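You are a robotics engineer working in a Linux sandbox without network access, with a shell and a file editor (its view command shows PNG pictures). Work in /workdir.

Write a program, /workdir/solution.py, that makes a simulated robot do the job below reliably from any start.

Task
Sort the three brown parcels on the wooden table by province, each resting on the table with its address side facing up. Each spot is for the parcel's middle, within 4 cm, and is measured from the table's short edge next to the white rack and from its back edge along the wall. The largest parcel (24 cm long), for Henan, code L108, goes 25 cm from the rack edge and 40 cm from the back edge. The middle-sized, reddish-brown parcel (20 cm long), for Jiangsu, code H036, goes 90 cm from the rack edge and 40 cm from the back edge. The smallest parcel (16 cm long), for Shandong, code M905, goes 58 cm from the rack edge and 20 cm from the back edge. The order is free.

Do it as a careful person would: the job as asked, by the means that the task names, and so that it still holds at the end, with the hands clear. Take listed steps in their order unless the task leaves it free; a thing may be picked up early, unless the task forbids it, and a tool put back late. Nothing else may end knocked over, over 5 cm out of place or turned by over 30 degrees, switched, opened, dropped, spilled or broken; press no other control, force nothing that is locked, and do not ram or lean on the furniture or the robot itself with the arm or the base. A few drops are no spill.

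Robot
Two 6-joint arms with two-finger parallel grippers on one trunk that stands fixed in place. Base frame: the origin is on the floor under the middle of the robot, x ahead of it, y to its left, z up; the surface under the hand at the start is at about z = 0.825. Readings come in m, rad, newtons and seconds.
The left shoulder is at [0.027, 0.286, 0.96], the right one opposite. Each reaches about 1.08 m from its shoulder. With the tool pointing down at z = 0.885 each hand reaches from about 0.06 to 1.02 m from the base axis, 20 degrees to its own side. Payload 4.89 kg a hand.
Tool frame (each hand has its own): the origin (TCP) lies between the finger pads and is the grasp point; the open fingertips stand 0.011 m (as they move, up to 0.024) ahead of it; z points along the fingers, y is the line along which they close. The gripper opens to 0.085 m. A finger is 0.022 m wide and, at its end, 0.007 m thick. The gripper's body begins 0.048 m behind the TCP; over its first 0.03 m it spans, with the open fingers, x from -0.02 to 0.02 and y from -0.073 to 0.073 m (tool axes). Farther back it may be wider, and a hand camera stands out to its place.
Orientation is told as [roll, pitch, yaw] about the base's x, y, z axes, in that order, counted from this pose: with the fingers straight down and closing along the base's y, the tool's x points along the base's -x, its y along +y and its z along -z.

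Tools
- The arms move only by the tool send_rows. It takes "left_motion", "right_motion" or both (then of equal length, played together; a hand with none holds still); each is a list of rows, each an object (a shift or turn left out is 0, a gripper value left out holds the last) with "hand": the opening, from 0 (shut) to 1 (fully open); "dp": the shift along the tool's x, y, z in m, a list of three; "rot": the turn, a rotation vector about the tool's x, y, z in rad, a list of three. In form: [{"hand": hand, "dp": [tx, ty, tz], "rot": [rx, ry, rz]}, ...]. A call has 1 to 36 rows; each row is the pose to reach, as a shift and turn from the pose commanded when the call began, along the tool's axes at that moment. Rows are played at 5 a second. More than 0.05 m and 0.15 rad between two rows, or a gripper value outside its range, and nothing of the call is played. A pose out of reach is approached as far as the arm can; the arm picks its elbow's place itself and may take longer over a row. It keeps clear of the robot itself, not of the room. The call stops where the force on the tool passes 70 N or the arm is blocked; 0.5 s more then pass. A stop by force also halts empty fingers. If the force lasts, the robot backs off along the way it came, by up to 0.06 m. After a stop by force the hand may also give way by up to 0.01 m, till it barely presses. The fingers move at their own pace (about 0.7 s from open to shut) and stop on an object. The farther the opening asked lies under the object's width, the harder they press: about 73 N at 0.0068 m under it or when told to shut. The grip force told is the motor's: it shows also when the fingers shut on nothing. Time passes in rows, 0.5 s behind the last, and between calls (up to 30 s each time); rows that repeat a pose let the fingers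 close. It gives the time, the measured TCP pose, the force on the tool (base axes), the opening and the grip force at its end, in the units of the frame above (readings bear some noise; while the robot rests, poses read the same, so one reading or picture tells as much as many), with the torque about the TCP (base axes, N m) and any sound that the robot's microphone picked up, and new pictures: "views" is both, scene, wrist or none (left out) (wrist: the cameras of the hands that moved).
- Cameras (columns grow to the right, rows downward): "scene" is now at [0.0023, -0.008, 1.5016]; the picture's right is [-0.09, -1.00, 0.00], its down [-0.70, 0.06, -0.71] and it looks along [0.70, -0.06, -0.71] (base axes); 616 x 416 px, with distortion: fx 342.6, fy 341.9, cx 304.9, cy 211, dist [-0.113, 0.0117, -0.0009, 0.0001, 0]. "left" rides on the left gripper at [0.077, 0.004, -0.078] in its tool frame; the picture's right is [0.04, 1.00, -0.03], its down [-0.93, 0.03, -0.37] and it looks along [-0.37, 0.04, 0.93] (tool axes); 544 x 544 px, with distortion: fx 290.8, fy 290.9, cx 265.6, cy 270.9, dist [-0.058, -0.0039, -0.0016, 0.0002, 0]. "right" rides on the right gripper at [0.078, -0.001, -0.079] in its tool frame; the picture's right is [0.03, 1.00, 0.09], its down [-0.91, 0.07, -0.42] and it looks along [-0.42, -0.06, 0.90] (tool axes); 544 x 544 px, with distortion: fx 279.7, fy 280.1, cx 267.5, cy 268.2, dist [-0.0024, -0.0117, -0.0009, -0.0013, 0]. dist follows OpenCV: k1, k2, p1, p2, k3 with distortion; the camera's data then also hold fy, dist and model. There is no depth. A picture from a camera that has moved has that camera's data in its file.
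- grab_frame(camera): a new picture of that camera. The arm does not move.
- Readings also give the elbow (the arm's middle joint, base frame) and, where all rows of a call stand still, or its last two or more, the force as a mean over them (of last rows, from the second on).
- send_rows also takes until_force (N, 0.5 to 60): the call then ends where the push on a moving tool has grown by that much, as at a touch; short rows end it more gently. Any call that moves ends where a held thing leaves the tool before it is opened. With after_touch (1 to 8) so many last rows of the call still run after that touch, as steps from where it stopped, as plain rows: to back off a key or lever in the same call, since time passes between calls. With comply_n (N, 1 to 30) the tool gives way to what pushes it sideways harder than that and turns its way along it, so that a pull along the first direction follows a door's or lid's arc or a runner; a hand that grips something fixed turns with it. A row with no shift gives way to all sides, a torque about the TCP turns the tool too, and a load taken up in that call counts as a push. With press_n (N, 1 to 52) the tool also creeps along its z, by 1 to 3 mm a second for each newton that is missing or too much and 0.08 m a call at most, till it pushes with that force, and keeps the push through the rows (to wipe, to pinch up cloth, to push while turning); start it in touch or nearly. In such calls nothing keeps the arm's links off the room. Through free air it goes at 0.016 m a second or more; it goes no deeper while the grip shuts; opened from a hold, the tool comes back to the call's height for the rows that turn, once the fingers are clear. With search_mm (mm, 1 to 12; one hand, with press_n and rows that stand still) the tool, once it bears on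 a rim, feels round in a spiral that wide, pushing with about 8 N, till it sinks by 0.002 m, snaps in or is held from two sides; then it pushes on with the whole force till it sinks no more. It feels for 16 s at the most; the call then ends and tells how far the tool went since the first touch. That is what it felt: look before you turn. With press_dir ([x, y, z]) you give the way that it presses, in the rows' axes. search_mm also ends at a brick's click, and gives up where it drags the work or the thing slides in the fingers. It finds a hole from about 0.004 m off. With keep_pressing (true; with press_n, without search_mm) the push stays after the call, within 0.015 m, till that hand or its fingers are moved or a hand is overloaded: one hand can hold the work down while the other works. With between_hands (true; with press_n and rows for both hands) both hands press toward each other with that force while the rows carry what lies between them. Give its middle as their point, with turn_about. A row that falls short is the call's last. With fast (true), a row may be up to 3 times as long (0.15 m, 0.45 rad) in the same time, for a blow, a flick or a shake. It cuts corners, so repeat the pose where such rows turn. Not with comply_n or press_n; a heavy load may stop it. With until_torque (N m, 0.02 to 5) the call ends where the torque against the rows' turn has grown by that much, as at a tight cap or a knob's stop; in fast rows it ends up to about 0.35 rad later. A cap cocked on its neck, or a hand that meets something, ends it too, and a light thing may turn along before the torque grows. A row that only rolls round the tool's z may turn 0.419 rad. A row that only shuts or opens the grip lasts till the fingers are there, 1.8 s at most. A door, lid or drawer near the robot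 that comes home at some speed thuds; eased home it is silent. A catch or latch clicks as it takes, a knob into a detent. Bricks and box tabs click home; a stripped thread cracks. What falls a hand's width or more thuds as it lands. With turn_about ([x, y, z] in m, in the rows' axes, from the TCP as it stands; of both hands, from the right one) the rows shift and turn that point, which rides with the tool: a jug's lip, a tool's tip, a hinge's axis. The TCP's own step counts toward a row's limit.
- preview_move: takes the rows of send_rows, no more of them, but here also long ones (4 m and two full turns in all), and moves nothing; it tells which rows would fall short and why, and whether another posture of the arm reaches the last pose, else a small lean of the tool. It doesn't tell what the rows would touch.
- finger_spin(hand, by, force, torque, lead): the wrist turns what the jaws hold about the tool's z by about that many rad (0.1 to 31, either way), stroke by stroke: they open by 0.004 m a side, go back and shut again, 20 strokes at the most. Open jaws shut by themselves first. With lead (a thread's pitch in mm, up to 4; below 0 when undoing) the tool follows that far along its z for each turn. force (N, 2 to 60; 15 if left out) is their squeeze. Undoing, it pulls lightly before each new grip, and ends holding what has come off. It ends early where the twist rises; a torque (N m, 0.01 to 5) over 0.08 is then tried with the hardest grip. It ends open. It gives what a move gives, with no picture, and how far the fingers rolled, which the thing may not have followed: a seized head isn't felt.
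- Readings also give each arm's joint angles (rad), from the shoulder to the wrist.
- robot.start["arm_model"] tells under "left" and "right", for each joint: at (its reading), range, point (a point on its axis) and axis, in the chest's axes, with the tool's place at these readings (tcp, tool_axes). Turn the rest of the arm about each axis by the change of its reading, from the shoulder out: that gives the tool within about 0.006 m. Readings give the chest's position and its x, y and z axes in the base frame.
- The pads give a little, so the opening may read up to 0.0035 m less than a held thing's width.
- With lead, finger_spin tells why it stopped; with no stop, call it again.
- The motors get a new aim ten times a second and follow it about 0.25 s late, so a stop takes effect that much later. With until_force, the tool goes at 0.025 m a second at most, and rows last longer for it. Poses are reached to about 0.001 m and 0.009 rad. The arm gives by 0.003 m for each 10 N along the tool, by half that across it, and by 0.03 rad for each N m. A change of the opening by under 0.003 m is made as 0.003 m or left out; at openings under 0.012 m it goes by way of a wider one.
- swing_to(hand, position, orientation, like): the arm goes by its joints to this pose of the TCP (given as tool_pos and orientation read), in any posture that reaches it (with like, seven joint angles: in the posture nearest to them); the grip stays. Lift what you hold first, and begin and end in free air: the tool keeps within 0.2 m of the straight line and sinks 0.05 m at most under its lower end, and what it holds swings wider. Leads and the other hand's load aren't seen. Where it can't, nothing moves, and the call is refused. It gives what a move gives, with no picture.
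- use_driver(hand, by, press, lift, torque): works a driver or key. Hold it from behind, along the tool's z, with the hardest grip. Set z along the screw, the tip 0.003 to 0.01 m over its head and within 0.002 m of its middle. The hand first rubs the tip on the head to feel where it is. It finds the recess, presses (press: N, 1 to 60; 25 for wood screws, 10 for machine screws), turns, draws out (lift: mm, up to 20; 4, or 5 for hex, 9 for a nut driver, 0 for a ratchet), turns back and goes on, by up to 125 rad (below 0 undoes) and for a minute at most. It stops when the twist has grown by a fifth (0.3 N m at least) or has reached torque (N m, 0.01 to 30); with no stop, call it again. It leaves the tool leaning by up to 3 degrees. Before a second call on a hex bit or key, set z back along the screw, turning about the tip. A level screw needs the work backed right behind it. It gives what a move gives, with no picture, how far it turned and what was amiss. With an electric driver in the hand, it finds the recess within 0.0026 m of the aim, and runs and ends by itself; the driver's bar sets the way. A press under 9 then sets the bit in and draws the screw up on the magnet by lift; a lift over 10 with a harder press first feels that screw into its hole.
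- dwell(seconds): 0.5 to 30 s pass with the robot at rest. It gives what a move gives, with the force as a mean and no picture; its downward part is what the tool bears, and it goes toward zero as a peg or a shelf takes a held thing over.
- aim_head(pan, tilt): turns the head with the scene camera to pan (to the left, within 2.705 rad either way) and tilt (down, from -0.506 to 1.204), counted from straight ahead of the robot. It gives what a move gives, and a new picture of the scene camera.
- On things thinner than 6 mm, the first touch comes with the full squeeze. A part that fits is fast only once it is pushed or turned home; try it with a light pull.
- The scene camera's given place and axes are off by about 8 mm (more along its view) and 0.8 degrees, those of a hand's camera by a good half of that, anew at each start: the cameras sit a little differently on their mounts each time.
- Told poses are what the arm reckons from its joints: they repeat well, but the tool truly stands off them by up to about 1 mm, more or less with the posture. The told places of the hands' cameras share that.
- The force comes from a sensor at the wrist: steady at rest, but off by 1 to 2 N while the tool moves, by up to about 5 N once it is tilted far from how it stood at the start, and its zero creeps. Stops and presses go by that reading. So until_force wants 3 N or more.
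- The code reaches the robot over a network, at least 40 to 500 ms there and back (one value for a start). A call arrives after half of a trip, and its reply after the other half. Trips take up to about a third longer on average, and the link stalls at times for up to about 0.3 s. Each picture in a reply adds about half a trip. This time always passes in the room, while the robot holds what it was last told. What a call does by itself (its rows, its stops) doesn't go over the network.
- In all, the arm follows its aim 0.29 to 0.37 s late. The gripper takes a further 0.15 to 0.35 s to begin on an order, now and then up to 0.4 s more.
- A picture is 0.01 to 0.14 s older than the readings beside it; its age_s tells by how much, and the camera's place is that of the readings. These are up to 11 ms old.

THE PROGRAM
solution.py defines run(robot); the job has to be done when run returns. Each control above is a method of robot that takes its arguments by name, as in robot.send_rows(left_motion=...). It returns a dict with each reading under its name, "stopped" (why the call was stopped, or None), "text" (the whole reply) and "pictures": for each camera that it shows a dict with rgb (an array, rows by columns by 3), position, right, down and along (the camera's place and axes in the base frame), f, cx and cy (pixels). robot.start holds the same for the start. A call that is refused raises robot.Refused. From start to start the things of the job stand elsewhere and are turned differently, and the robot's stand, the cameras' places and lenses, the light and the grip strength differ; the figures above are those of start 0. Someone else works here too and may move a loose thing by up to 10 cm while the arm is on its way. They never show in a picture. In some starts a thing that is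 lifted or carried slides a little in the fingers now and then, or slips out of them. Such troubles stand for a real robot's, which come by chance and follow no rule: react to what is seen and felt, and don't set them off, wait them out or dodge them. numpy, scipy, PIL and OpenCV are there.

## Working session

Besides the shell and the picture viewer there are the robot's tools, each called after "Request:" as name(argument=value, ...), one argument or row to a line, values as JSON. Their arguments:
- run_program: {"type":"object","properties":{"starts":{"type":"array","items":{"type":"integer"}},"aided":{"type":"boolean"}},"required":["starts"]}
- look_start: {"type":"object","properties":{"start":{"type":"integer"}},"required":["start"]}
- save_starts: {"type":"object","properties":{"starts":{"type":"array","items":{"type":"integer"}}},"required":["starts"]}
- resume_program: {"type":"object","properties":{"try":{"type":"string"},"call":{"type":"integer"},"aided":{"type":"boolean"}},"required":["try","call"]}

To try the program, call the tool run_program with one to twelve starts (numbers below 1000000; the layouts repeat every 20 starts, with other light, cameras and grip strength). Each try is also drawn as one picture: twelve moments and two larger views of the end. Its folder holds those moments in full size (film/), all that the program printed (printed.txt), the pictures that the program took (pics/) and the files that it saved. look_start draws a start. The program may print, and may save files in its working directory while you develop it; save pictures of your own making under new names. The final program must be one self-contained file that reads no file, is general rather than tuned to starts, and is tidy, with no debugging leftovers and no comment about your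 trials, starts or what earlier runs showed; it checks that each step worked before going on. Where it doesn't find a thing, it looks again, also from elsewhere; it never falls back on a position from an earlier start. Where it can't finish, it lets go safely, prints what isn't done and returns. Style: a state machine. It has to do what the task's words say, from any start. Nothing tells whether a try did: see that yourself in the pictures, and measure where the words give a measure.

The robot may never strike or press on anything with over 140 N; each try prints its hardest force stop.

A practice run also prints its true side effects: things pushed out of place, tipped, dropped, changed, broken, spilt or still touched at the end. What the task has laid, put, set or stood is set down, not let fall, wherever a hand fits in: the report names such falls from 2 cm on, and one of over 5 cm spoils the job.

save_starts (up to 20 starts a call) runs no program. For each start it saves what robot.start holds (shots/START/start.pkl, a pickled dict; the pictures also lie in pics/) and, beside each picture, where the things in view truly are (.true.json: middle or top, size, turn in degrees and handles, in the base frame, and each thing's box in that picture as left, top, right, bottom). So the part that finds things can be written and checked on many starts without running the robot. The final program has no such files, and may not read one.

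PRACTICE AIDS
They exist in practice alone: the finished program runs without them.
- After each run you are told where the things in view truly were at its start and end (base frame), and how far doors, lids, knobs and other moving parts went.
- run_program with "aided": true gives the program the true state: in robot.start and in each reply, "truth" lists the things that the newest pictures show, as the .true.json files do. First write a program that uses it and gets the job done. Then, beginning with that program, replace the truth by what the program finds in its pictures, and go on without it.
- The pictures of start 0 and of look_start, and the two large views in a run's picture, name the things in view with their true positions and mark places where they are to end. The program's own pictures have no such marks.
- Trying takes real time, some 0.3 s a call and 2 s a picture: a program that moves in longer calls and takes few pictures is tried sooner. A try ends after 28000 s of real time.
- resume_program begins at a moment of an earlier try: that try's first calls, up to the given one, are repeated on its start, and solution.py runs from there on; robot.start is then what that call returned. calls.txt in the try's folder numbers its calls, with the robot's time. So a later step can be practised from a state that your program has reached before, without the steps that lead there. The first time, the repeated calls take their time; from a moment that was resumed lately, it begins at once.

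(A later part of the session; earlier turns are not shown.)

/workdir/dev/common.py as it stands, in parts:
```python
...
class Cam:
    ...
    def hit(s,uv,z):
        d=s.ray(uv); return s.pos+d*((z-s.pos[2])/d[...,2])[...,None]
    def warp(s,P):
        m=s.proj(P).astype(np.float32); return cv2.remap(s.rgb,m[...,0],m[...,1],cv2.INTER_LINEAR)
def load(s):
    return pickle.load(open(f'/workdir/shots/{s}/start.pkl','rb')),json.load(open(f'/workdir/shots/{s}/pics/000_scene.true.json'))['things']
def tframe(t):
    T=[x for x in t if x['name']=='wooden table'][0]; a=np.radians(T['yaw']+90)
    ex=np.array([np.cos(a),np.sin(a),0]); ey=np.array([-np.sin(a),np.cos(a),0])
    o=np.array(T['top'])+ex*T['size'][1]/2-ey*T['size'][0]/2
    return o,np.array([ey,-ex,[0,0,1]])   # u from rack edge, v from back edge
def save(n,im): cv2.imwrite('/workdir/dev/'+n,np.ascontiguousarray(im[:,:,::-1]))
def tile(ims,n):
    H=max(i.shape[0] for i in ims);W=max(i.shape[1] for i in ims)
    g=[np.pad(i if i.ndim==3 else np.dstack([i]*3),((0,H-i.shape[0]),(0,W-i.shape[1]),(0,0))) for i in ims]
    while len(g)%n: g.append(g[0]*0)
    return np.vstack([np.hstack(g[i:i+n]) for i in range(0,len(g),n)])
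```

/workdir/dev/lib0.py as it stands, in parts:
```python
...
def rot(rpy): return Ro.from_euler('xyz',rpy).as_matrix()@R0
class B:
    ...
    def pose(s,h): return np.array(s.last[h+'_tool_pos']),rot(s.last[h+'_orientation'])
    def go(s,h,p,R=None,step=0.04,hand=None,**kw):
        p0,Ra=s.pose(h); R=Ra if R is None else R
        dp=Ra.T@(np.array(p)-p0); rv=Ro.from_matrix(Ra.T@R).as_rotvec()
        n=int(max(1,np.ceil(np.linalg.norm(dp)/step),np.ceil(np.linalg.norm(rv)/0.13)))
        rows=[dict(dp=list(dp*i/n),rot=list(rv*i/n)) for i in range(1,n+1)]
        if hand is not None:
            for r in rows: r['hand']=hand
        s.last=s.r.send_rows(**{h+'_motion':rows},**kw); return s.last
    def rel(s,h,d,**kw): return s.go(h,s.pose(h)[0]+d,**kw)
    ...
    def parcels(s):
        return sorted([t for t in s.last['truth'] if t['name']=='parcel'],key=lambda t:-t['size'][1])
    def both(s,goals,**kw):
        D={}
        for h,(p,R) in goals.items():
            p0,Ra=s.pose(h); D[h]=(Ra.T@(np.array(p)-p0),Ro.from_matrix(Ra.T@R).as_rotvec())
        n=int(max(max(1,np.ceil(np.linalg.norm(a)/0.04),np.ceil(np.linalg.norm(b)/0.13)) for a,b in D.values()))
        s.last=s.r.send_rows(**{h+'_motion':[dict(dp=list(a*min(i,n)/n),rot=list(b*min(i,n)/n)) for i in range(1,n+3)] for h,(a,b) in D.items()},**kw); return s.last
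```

View /workdir/dev/v.png

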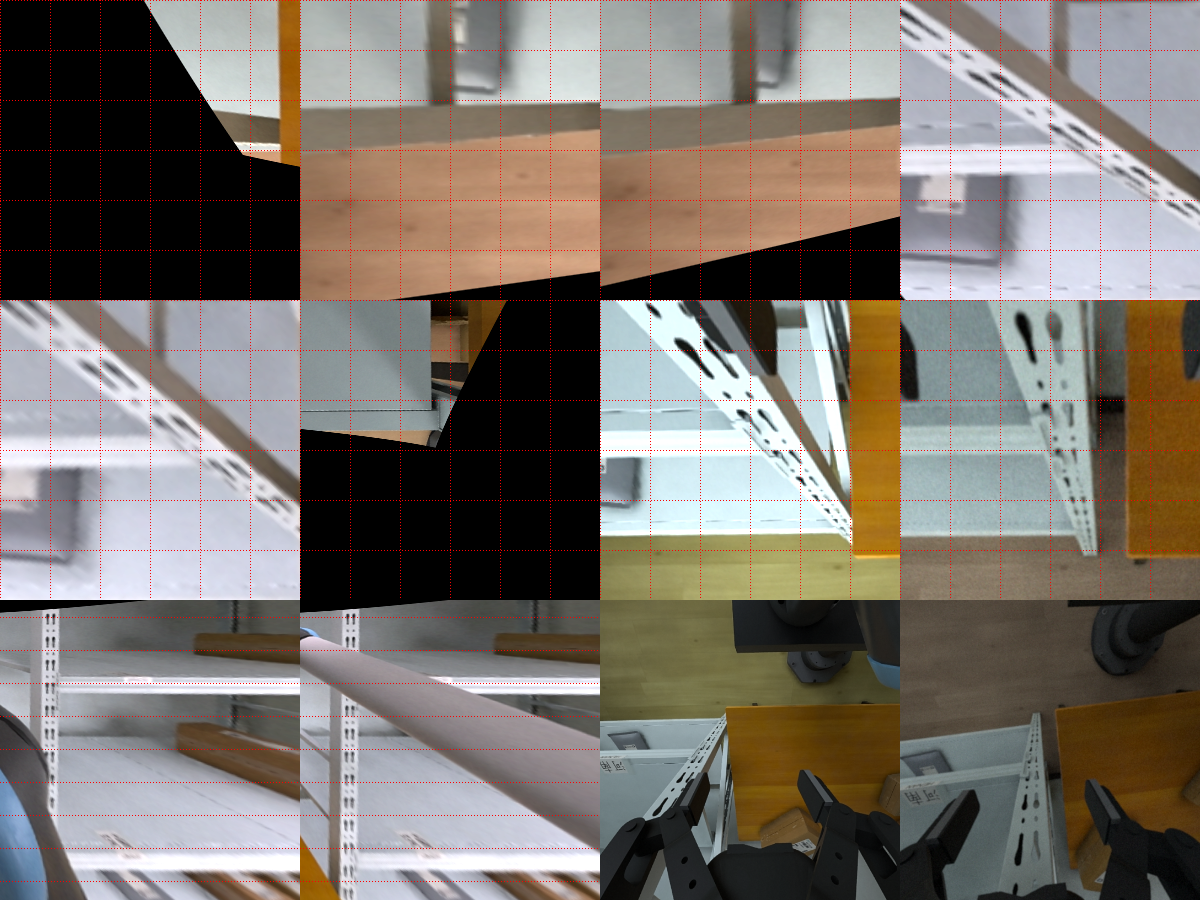

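```bash
cd /workdir && cat dev/lib0.py > solution.py; cat >> solution.py <<'EOF'
def run(robot):
    b=B(robot); out=[]
    T=[x for x in b.last['truth'] if x['name']=='wooden table'][0]; tx,ty,tz=T['top']
    robot.aim_head(pan=float(np.arctan2(ty,tx)),tilt=0.87)
    look={'left':([tx-0.12,ty+0.28,1.30],rot([0,-0.18,0])),'right':([tx-0.12,ty-0.28,1.30],rot([0,-0.18,0]))}
    out.append(b.both(look,views='both'))
    for i,h in ((0,'right'),(1,'left')):
        P=b.parcels()[i]; c=np.array(P['centre']); top=P['foot_top_z'][1]
        base=np.array([0.06,0.42 if h=='left' else -0.42]); d=c[:2]-base; R=rot([0,-0.42,np.arctan2(d[1],d[0])])
        b.go(h,[c[0]-0.1,c[1],1.05],R)
        P2=b.parcels()[i]; c=np.array(P2['centre'])
        b.go(h,[c[0],c[1],top+0.04],R)
        b.rel(h,[0,0,-0.05],step=0.004,until_force=4)
        s='%d touch %.3f|'%(i,b.pose(h)[0][2]-top)
        if b.parcels()[i]['centre']!=P['centre']: print('moved',P['centre'],P2['centre'],b.parcels()[i]['centre'])
        g=np.array([tx-0.06,ty+(0.31 if i else -0.34)])-c[:2]; g=np.r_[g/np.linalg.norm(g),0]
        pd=list(R.T@[0,0,-1])
        for N,sg in ((24,1),(12,-1),(6,1),(3,1)):
            b.last=robot.send_rows(**{h+'_motion':[{}]*5},press_n=N,press_dir=pd)
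            c0=np.array(b.parcels()[i]['centre']);p0=b.pose(h)[0]
            b.rel(h,g*0.05*sg,step=0.008,press_n=N,press_dir=pd)
            F=np.array(b.last[h+'_ft_force']);Q=b.parcels()[i]
            s+=' N%.1f F%.1f slip%.0f yaw%d t%d|'%(F[2],-F@g*sg,1000*np.linalg.norm((np.array(Q['centre'])-c0-b.pose(h)[0]+p0)[:2]),Q['yaw']-P['yaw'],Q['tilt'])
            if b.last['stopped']: s+=b.last['stopped']
        print(s)
        b.rel(h,[-0.05,0,0.12]); b.go(h,*look[h])
    out.append(b.both(look,views='both'))
    pickle.dump(out,open('survey.pkl','wb'))
EOF
```

```text
(no output)
```

Request:
run_program(
  starts=[1,2,3,4,5,9,13,14],
  aided=true,
)

```text
start 1: the program ran to its end; ended at 63 s after 29 calls; force stops 0; side effects: none; picture: runs/005_start1/film.png
truly, at the start (base frame, m): parcel middle [0.856, -0.352, 0.805], turned 149.0 degrees; wooden table top [0.673, -0.079, 0.749], turned -94.0 degrees; parcel middle [0.782, 0.092, 0.809], turned 66.0 degrees; parcel middle [0.417, -0.062, 0.786], turned 12.0 degrees; kitchen roll middle [0.76, -0.59, 0.864], turned -10.0 degrees; pen pot middle [0.644, 0.453, 0.798], turned -179.0 degrees
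truly, at the end (base frame, m): parcel middle [0.802, -0.367, 0.805], turned 149.0 degrees; wooden table top [0.673, -0.079, 0.749], turned -94.0 degrees; parcel middle [0.735, 0.131, 0.809], turned 66.0 degrees; parcel middle [0.417, -0.062, 0.786], turned 12.0 degrees
0 touch 0.014| N24.7 F1.5 slip1 yaw0 t0| N13.1 F8.3 slip1 yaw0 t0| N6.8 F1.9 slip1 yaw0 t0| N4.0 F0.8 slip43 yaw0 t0|
1 touch 0.014| N22.9 F10.9 slip1 yaw0 t0| N13.2 F6.2 slip1 yaw0 t0| N6.1 F3.4 slip15 yaw0 t0| N3.0 F2.4 slip24 yaw0 t0|

start 2: the program ran to its end; ended at 57 s after 29 calls; force stops 0; side effects: none; picture: runs/005_start2/film.png
truly, at the start (base frame, m): parcel middle [0.771, 0.09, 0.806], turned -97.0 degrees; wooden table top [0.636, 0.076, 0.75], turned -87.0 degrees; parcel middle [0.779, 0.488, 0.81], turned 8.0 degrees; parcel middle [0.484, 0.166, 0.788], turned 21.0 degrees; pen pot middle [0.892, -0.308, 0.799], turned 22.0 degrees
truly, at the end (base frame, m): parcel middle [0.753, 0.062, 0.806], turned -91.0 degrees; wooden table top [0.636, 0.076, 0.75], turned -87.0 degrees; parcel middle [0.779, 0.488, 0.81], turned 8.0 degrees; parcel middle [0.484, 0.166, 0.788], turned 21.0 degrees
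0 touch 0.014| N23.2 F14.3 slip14 yaw6 t0| N12.1 F5.2 slip45 yaw6 t0| N2.5 F1.2 slip9 yaw6 t0|stopped in row 4 (right hand): the held thing left the tool; the commanded pose is now the measured one N4.3 F4.1 slip48 yaw6 t0|
1 touch 0.015| N29.6 F10.5 slip29 yaw0 t14| N14.3 F8.8 slip48 yaw0 t0| N11.4 F4.1 slip42 yaw0 t5| N-0.9 F-0.9 slip50 yaw0 t0|

start 3: the program ran to its end; ended at 60 s after 29 calls; force stops 0; side effects: none; picture: runs/005_start3/film.png
truly, at the start (base frame, m): parcel middle [0.829, -0.388, 0.818], turned 127.0 degrees; wooden table top [0.675, 0.05, 0.762], turned -88.0 degrees; parcel middle [0.828, 0.465, 0.822], turned -86.0 degrees; parcel middle [0.731, -0.028, 0.799], turned -35.0 degrees; roll of bin bags middle [0.938, 0.266, 0.857], turned 102.0 degrees
truly, at the end (base frame, m): parcel middle [0.811, -0.381, 0.818], turned 120.0 degrees; wooden table top [0.675, 0.05, 0.762], turned -88.0 degrees; parcel middle [0.784, 0.444, 0.822], turned -86.0 degrees; parcel middle [0.731, -0.028, 0.799], turned -35.0 degrees
0 touch 0.014| N24.0 F17.5 slip25 yaw-7 t0| N8.0 F5.2 slip49 yaw-7 t0| N2.1 F-0.8 slip16 yaw-7 t0|stopped in row 5 (right hand): the held thing left the tool; the commanded pose is now the measured one N3.7 F3.1 slip50 yaw-7 t0|
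1 touch 0.014| N24.1 F5.9 slip11 yaw0 t0| N8.7 F4.7 slip46 yaw0 t0| N5.2 F-3.1 slip7 yaw0 t0|stopped in row 3 (left hand): the held thing left the tool; the commanded pose is now the measured one N3.3 F2.1 slip38 yaw0 t0|

start 4: the program ran to its end; ended at 64 s after 29 calls; force stops 0; side effects: none; picture: runs/005_start4/film.png
truly, at the start (base frame, m): parcel middle [0.877, -0.198, 0.801], turned -50.0 degrees; wooden table top [0.667, 0.097, 0.745], turned -83.0 degrees; parcel middle [0.774, 0.612, 0.805], turned -89.0 degrees; parcel middle [0.729, 0.114, 0.782], turned -89.0 degrees; kitchen roll middle [0.903, 0.335, 0.86], turned 107.0 degrees
truly, at the end (base frame, m): parcel middle [0.888, -0.134, 0.801], turned -50.0 degrees; wooden table top [0.667, 0.097, 0.745], turned -83.0 degrees; parcel middle [0.732, 0.561, 0.805], turned -90.0 degrees; parcel middle [0.729, 0.114, 0.782], turned -89.0 degrees
moved [0.877, -0.198, 0.801] [0.877, -0.198, 0.801] [0.894, -0.133, 0.801]
0 touch 0.014| N23.5 F9.7 slip1 yaw0 t0| N12.2 F7.6 slip1 yaw0 t0| N6.3 F3.5 slip46 yaw0 t0| N0.7 F0.3 slip47 yaw0 t0|
1 touch 0.014| N22.9 F7.4 slip3 yaw0 t0| N11.4 F5.1 slip2 yaw0 t0| N5.4 F3.3 slip3 yaw0 t0| N1.2 F1.0 slip30 yaw-1 t0|

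start 5: the program ran to its end; ended at 58 s after 29 calls; force stops 0; side effects: none; picture: runs/005_start5/film.png
truly, at the start (base frame, m): parcel middle [0.901, -0.23, 0.805], turned 167.0 degrees; wooden table top [0.672, 0.04, 0.749], turned -88.0 degrees; parcel middle [0.867, 0.39, 0.809], turned -33.0 degrees; parcel middle [0.59, 0.04, 0.786], turned 117.0 degrees; pen pot middle [0.805, 0.188, 0.798], turned -166.0 degrees; kitchen roll middle [0.45, 0.514, 0.864], turned 68.0 degrees; roll of bin bags middle [0.708, 0.582, 0.844], turned -113.0 degrees
truly, at the end (base frame, m): parcel middle [0.901, -0.23, 0.805], turned 167.0 degrees; parcel middle [0.858, 0.39, 0.809], turned -29.0 degrees; parcel middle [0.59, 0.04, 0.786], turned 117.0 degrees
0 touch 0.014| N19.6 F11.0 slip46 yaw0 t0| N6.0 F-1.1 slip40 yaw0 t0|stopped in row 7 (right hand): the held thing left the tool; the commanded pose is now the measured one N8.8 F5.2 slip49 yaw0 t0| N4.0 F2.6 slip49 yaw0 t0|
1 touch 0.015| N27.4 F15.7 slip32 yaw4 t3| N9.7 F4.4 slip44 yaw4 t0| N4.7 F-0.9 slip11 yaw4 t0|stopped in row 4 (left hand): the held thing left the tool; the commanded pose is now the measured one N3.7 F2.5 slip51 yaw4 t0|

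start 9: the program ran to its end; ended at 56 s after 29 calls; force stops 0; side effects: none; picture: runs/005_start9/film.png
truly, at the start (base frame, m): parcel middle [0.786, -0.326, 0.803], turned 153.0 degrees; wooden table top [0.617, 0.051, 0.747], turned -85.0 degrees; parcel middle [0.438, 0.297, 0.807], turned 36.0 degrees; parcel middle [0.402, -0.111, 0.784], turned -93.0 degrees; kitchen roll middle [0.808, 0.293, 0.862], turned -94.0 degrees; roll of bin bags middle [0.708, 0.513, 0.842], turned -45.0 degrees; pen pot middle [0.882, -0.118, 0.796], turned 51.0 degrees
truly, at the end (base frame, m): parcel middle [0.806, -0.297, 0.803], turned 153.0 degrees; wooden table top [0.617, 0.051, 0.747], turned -85.0 degrees; parcel middle [0.44, 0.297, 0.807], turned 37.0 degrees; parcel middle [0.402, -0.111, 0.784], turned -93.0 degrees
moved [0.786, -0.326, 0.803] [0.786, -0.326, 0.803] [0.833, -0.301, 0.803]
0 touch 0.015| N23.0 F10.1 slip1 yaw-1 t0| N12.1 F1.8 slip3 yaw1 t0| N5.6 F5.1 slip24 yaw0 t0| N1.8 F2.9 slip50 yaw0 t0|
1 touch 0.015| N15.0 F9.0 slip47 yaw1 t0| N14.2 F4.4 slip46 yaw1 t0| N9.2 F2.4 slip6 yaw1 t0|stopped in row 3 (left hand): the held thing left the tool; the commanded pose is now the measured one N1.9 F2.9 slip50 yaw1 t0|

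start 13: the program ran to its end; ended at 62 s after 29 calls; force stops 0; side effects: none; picture: runs/005_start13/film.png
truly, at the start (base frame, m): parcel middle [0.85, -0.384, 0.819], turned 100.0 degrees; wooden table top [0.682, 0.001, 0.762], turned -94.0 degrees; parcel middle [0.963, 0.205, 0.823], turned -5.0 degrees; parcel middle [0.741, -0.052, 0.8], turned -48.0 degrees
truly, at the end (base frame, m): parcel middle [0.79, -0.372, 0.819], turned 100.0 degrees; wooden table top [0.682, 0.001, 0.762], turned -94.0 degrees; parcel middle [0.871, 0.234, 0.823], turned -6.0 degrees; parcel middle [0.741, -0.052, 0.8], turned -48.0 degrees
0 touch 0.015| N22.8 F7.6 slip1 yaw0 t0| N12.3 F7.2 slip1 yaw0 t0| N4.7 F2.6 slip6 yaw0 t0| N3.9 F1.2 slip32 yaw0 t0|
1 touch 0.014| N23.7 F9.1 slip1 yaw0 t0| N12.4 F5.4 slip0 yaw0 t0| N5.8 F4.0 slip1 yaw0 t0| N3.3 F2.6 slip2 yaw-1 t0|

start 14: the program ran to its end; ended at 58 s after 29 calls; force stops 0; side effects: none; picture: runs/005_start14/film.png
truly, at the start (base frame, m): parcel middle [0.665, -0.255, 0.819], turned -168.0 degrees; wooden table top [0.658, 0.001, 0.763], turned -89.0 degrees; parcel middle [0.768, 0.375, 0.823], turned 60.0 degrees; parcel middle [0.379, 0.109, 0.8], turned -13.0 degrees; pen pot middle [0.888, -0.245, 0.812], turned -8.0 degrees; kitchen roll middle [0.903, -0.426, 0.878], turned -23.0 degrees; roll of bin bags middle [0.881, 0.524, 0.858], turned 102.0 degrees
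truly, at the end (base frame, m): parcel middle [0.627, -0.303, 0.819], turned -167.0 degrees; wooden table top [0.658, 0.001, 0.763], turned -89.0 degrees; parcel middle [0.722, 0.357, 0.823], turned 60.0 degrees; parcel middle [0.379, 0.109, 0.8], turned -13.0 degrees
0 touch 0.015| N23.7 F9.9 slip2 yaw0 t0| N12.9 F7.5 slip4 yaw1 t0| N5.9 F4.0 slip8 yaw1 t0| N4.3 F3.4 slip33 yaw1 t0|
1 touch 0.014| N23.6 F6.0 slip1 yaw0 t0| N13.1 F7.1 slip1 yaw0 t0| N6.0 F2.6 slip11 yaw0 t0| N1.6 F-0.0 slip39 yaw0 t0|
```

```bash
cd /workdir/dev; python3 -c "
from common import *
ims=[]
for s in (4,5,13):
    o=pickle.load(open(f'../runs/005_start{s}/survey.pkl','rb'))[0]
    for c in ('left','scene'):
        im=o['pictures'][c]['rgb']; im=im[:380] if c=='left' else im[20:400,36:580]
        f=cv2.GaussianBlur(im.astype(np.float32),(0,0),0.8)
        q=2*f[...,2]/(f[...,0]+f[...,1]+1)
        ims+= [cv2.resize(im,None,fx=.75,fy=.75,interpolation=cv2.INTER_AREA),cv2.resize(cv2.applyColorMap(np.clip(q*220,0,255).astype(np.uint8),cv2.COLORMAP_TURBO)[...,::-1],None,fx=.75,fy=.75,interpolation=cv2.INTER_AREA)]
save('v.png',tile(ims,4))"
```

```text
(no output)
```

View /workdir/dev/v.png

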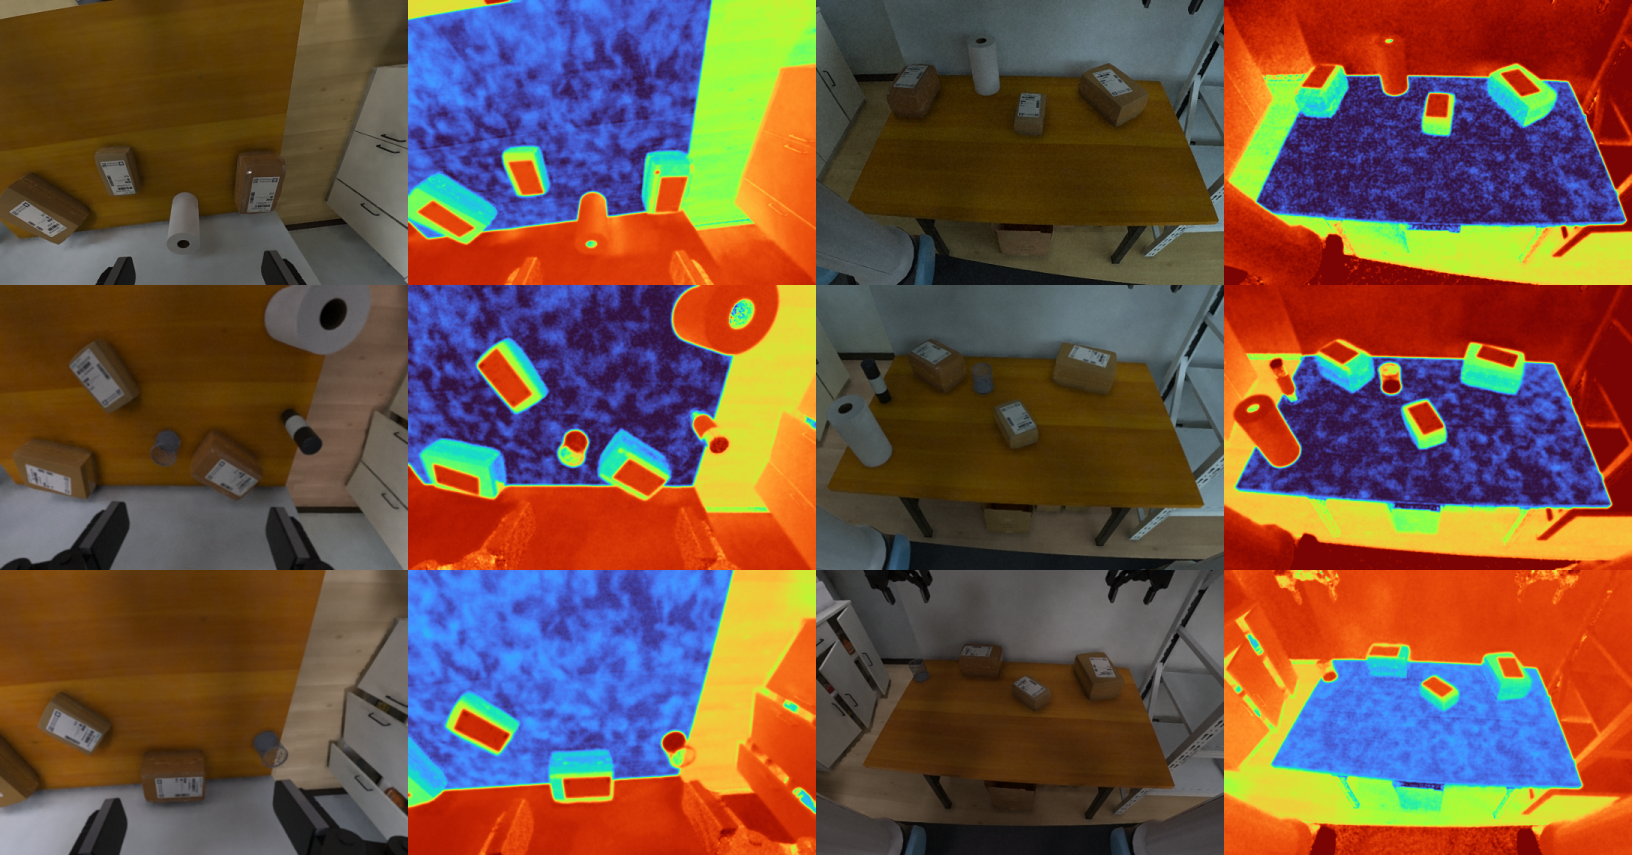

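```bash
cd /workdir/dev; cat > stat.py.txt <<'EOF'
from common import *
import glob
for f in sorted(glob.glob('../runs/005_*/survey.pkl')):
  o=pickle.load(open(f,'rb'))[0]; t=o['truth']; org,A=tframe(t)
  for cn in ('left','scene'):
    c=Cam(o['pictures'][cn]); c.rgb=cv2.GaussianBlur(c.rgb.astype(np.float32),(0,0),0.8)
    def Q(P):
        x=c.warp(P).reshape(-1,3); x=x[x.sum(1)>0]
        return (2*x[:,2]/(x[:,0]+x[:,1]+1),x[:,1]/x[:,0],x[:,0]) if len(x) else (np.zeros(1),)*3
    u,v=np.meshgrid(np.linspace(.05,1.1,100),np.linspace(.35,.62,50)); q,g,r=Q(org+np.stack([u,v,0*u],-1)@A)
    qt=np.percentile(q,40)
    qw=np.median(Q(org+np.stack([u,0*v,v*.5-.1],-1)@A)[0])
    s='%s %5s qt %.2f sd %.2f g %.2f R %3d qw %.2f|'%(f[17:19],cn,qt,(np.percentile(q,70)-qt)/(qw-qt),np.median(g),np.median(r),qw)
    for P in sorted([x for x in t if x['name']=='parcel'],key=lambda x:-x['size'][1]):
        a=np.radians(P['yaw']);R=np.array([[np.cos(a),np.sin(a),0],[-np.sin(a),np.cos(a),0],[0,0,1]]);h=np.array(P['size'])/2
        l=R@(c.pos-P['centre']);k=np.argmax(np.abs(l[:2])-h[:2]);i,j=np.meshgrid(*[np.linspace(-.6,.6,20)]*2)
        X=np.zeros((20,20,3));X[...,k]=np.sign(l[k]);X[...,1-k]=i;X[...,2]=j
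        q,g,r=Q(P['centre']+(X*h)@R); q2=Q(P['centre']+(np.stack([i*1.4,j*1.4,i*0+1],-1)*h)@R)[0]
        s+=' side %.2f g %.2f R %2d top %.2f|'%((np.median(q)-qt)/(qw-qt),np.median(g),np.median(r),(np.percentile(q2,15)-qt)/(qw-qt))
    print(s)
d,t=load(7);c=Cam(d['pictures']['scene']);print(c.hit([[250,290],[400,293]],0.7975))
d,t=load(16);c=Cam(d['pictures']['scene']);print(c.hit([[250,329],[400,329]],0.7975))
EOF
python3 stat.py.txt
cd /workdir && cat dev/lib0.py > solution.py; cat >> solution.py <<'EOF'
def run(robot):
    b=B(robot); h='left'
    T=[x for x in b.last['truth'] if x['name']=='wooden table'][0]; tx,ty,tz=T['top']
    for th in (0,0.5,0.7,0.9):
        b.go(h,[0.52,0.42,tz+0.15]); b.go(h,[0.55,0.42,tz+0.075],rot([0,-th,0])); b.rel(h,[0,0,-0.08],step=0.004,until_force=4)
        print(th,b.pose(h)[0][2]-tz,b.last['stopped'] is not None,b.last['left_torque'],b.last['left_ft_force'])
    b.rel(h,[0,0,0.2])
    b.go(h,[0.85,0.25,1.08],rot([0,-1.2,-0.105]))
    b.go(h,[0.99,0.25,1.08]); b.rel(h,[0.1,0,0],step=0.004,until_force=3.5)
    p,R=b.pose(h); a=np.radians(T['yaw']+90)
    print('wall',(p+R@[-0.011,0,0.011]-T['top'])@[np.cos(a),np.sin(a),0]-T['size'][1]/2,b.last['stopped'],b.last['left_joint angles'])
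    b.rel(h,[-0.2,0,0]); b.go(h,[0.8,0.1,1.0],rot([0,0,0]))
    print(robot.preview_move(left_motion=[dict(dp=[-0.01*i,0,0]) for i in range(1,12)]))
    for i in range(6):
        b.rel(h,[0.015,0,0]); print(b.pose(h)[0],b.last['left_orientation'],b.last['left_joint angles'][3],b.last['stopped'])
    print(b.last['text'][-400:])
    b.rel(h,[-0.2,0,0])
EOF
```

```text
1/  left qt 0.08 sd 0.04 g 0.64 R  89 qw 0.99| side 0.25 g 0.66 R 98 top 0.39| side 0.19 g 0.61 R 81 top 0.40| side 0.19 g 0.66 R 70 top 0.52|
1/ scene qt 0.18 sd 0.04 g 0.70 R  74 qw 1.01| side 0.25 g 0.73 R 79 top 0.40| side 0.19 g 0.66 R 63 top 0.45| side 0.41 g 0.82 R 79 top 0.51|
13  left qt 0.14 sd 0.04 g 0.57 R 106 qw 1.03| side 0.14 g 0.64 R 70 top 0.39| side 0.21 g 0.61 R 78 top 0.38| side 0.30 g 0.70 R 75 top 0.50|
13 scene qt 0.17 sd 0.03 g 0.56 R  76 qw 0.96| side 0.29 g 0.67 R 76 top 0.40| side 0.18 g 0.59 R 54 top 0.48| side 0.30 g 0.67 R 52 top 0.42|
14  left qt 0.13 sd 0.04 g 0.57 R  91 qw 0.95| side 0.13 g 0.60 R 65 top 0.40| side 0.23 g 0.60 R 86 top 0.35| side 0.17 g 0.63 R 60 top 0.53|
14 scene qt 0.18 sd 0.04 g 0.58 R 105 qw 0.88| side 0.28 g 0.67 R 94 top 0.39| side 0.22 g 0.60 R 87 top 0.38| side -0.02 g 0.55 R 90 top 0.44|
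2/  left qt 0.07 sd 0.04 g 0.62 R 103 qw 0.92| side 0.28 g 0.68 R 91 top 0.40| side 0.20 g 0.58 R 72 top 0.42| side 0.20 g 0.65 R 64 top 0.55|
2/ scene qt 0.08 sd 0.03 g 0.67 R  82 qw 0.90| side 0.29 g 0.73 R 68 top 0.41| side 0.17 g 0.63 R 57 top 0.36| side 0.33 g 0.74 R 58 top 0.62|
3/  left qt 0.15 sd 0.04 g 0.62 R  94 qw 1.18| side 0.17 g 0.73 R 67 top 0.37| side 0.20 g 0.70 R 76 top 0.39| side 0.24 g 0.77 R 64 top 0.57|
3/ scene qt 0.23 sd 0.03 g 0.62 R 101 qw 1.05| side 0.16 g 0.69 R 72 top 0.37| side 0.21 g 0.69 R 78 top 0.31| side 0.25 g 0.73 R 63 top 0.53|
4/  left qt 0.09 sd 0.04 g 0.66 R  86 qw 1.02| side 0.27 g 0.67 R 61 top 0.47| side 0.30 g 0.66 R 70 top 0.43| side 0.24 g 0.68 R 47 top 0.59|
4/ scene qt 0.03 sd 0.02 g 0.66 R  66 qw 1.11| side 0.26 g 0.69 R 46 top 0.46| side 0.31 g 0.68 R 47 top 0.44| side 0.45 g 0.81 R 55 top 0.59|Traceback (most recent call last):
  File "/workdir/dev/stat.py.txt", line 4, in <module>
    o=pickle.load(open(f,'rb'))[0]; t=o['truth']; org,A=tframe(t)
                                                        ~~~~~~^^^
  File "/workdir/dev/common.py", line 22, in tframe
    T=[x for x in t if x['name']=='wooden table'][0]; a=np.radians(T['yaw']+90)
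      ~~~~~~~~~~~~~~~~~~~~~~~~~~~~~~~~~~~~~~~~~~~^^^
IndexError: list index out of range
```

Request:
run_program(
  starts=[18],
  aided=true,
)

```text
start 18: the program ran to its end; ended at 58 s after 26 calls; force stops 0; side effects: none; picture: runs/006_start18/film.png
truly, at the start (base frame, m): parcel middle [0.701, -0.417, 0.801], turned -151.0 degrees; wooden table top [0.677, -0.055, 0.745], turned -96.0 degrees; parcel middle [0.693, 0.134, 0.805], turned -67.0 degrees; parcel middle [0.612, -0.164, 0.782], turned -92.0 degrees
truly, at the end (base frame, m): parcel middle [0.701, -0.417, 0.801], turned -151.0 degrees; wooden table top [0.677, -0.055, 0.745], turned -96.0 degrees; parcel middle [0.693, 0.134, 0.805], turned -67.0 degrees; parcel middle [0.612, -0.164, 0.782], turned -92.0 degrees; pen pot middle [0.93, 0.364, 0.794], turned 29.0 degrees
0 0.010700000000000043 True [0.03, -0.06, 0.01] [-0.4, -0.4, 1.5]
0.5 0.014700000000000046 True [0.09, 0.1, 0.07] [0.3, -0.1, 1.9]
0.7 0.015499999999999958 True [0.14, 0.15, 0.05] [-0.1, -0.7, 1.6]
0.9 0.015499999999999958 True [0.12, 0.45, 0.14] [-1.0, -1.2, 3.5]
wall 0.01853022652321301 stopped in row 19 (left hand): the force on the tool changed by as much as was asked; the commanded pose now lies on the row's line, as far along as the tool got [0.016, 1.014, 0.0, 0.84, 3.051, 1.485, -0.038]
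{'stopped': None, 'text': 'left hand would fall short: row 9, 10, 11 (row 9: joint 3 at its end (1 is at the shoulder); short by 0.012 m and 0.0 rad; no clear posture reaches the last pose from here; it does with the tool turned by [0.0, -0.524, 0.0] rad about the base axes)', 'left hand would fall short': 'row 9, 10, 11 (row 9: joint 3 at its end (1 is at the shoulder); short by 0.012 m and 0.0 rad; no clear posture reaches the last pose from here; it does with the tool turned by [0.0, -0.524, 0.0] rad about the base axes)', 'truth': [{'name': 'parcel', 'centre': [0.701, -0.417, 0.801], 'size': [0.161, 0.238, 0.113], 'yaw': -151.0, 'tilt': 0, 'foot_top_z': [0.745, 0.858]}, {'name': 'wooden table', 'top': [0.677, -0.055, 0.745], 'size': [1.18, 0.681], 'yaw': -96.0}, {'name': 'parcel', 'centre': [0.693, 0.134, 0.805], 'size': [0.139, 0.205, 0.12], 'yaw': -67.0, 'tilt': 0, 'foot_top_z': [0.745, 0.865]}, {'name': 'parcel', 'centre': [0.612, -0.164, 0.782], 'size': [0.105, 0.16, 0.075], 'yaw': -92.0, 'tilt': 0, 'foot_top_z': [0.745, 0.82]}, {'name': 'pen pot', 'centre': [0.93, 0.364, 0.794], 'size': [0.08, 0.08, 0.098], 'yaw': 29.0, 'tilt': 0, 'foot_top_z': [0.745, 0.843]}], 'pictures': {}}
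[0.8146 0.099  1.0016] [-0.002, 0.0, -0.002] 0.73 None
[0.8291 0.099  1.0016] [-0.002, 0.0, -0.002] 0.635 None
[0.8442 0.0992 1.0014] [-0.002, 0.0, -0.002] 0.524 None
[0.8598 0.0991 1.0014] [-0.002, -0.002, -0.002] 0.379 None
[0.8746 0.0989 1.0011] [-0.002, -0.002, -0.002] 0.117 None
[0.8769 0.1    1.0004] [-0.002, -0.002, -0.002] 0.042 None
.0]
right_torque: [-0.03, -0.03, -0.01]
right_gripper_width: 0.0853
right_finger_force: 0.2
right_joint angles: [-0.016, 0.082, 0.0, 1.937, 2.019, 1.573, -0.014]
right_elbow: [0.095, -0.4141, 1.3838]
left joints allow a turn about the tool's z of: [3.142, -2.793]
chest position: [0.0001, 0.0001, 0.9599]
chest axes: [[1.0, 0.0, 0.0], [0.0, 1.0, 0.0], [0.0, 0.0, 1.0]]
head pan, tilt: [-0.066, 0.707]
```

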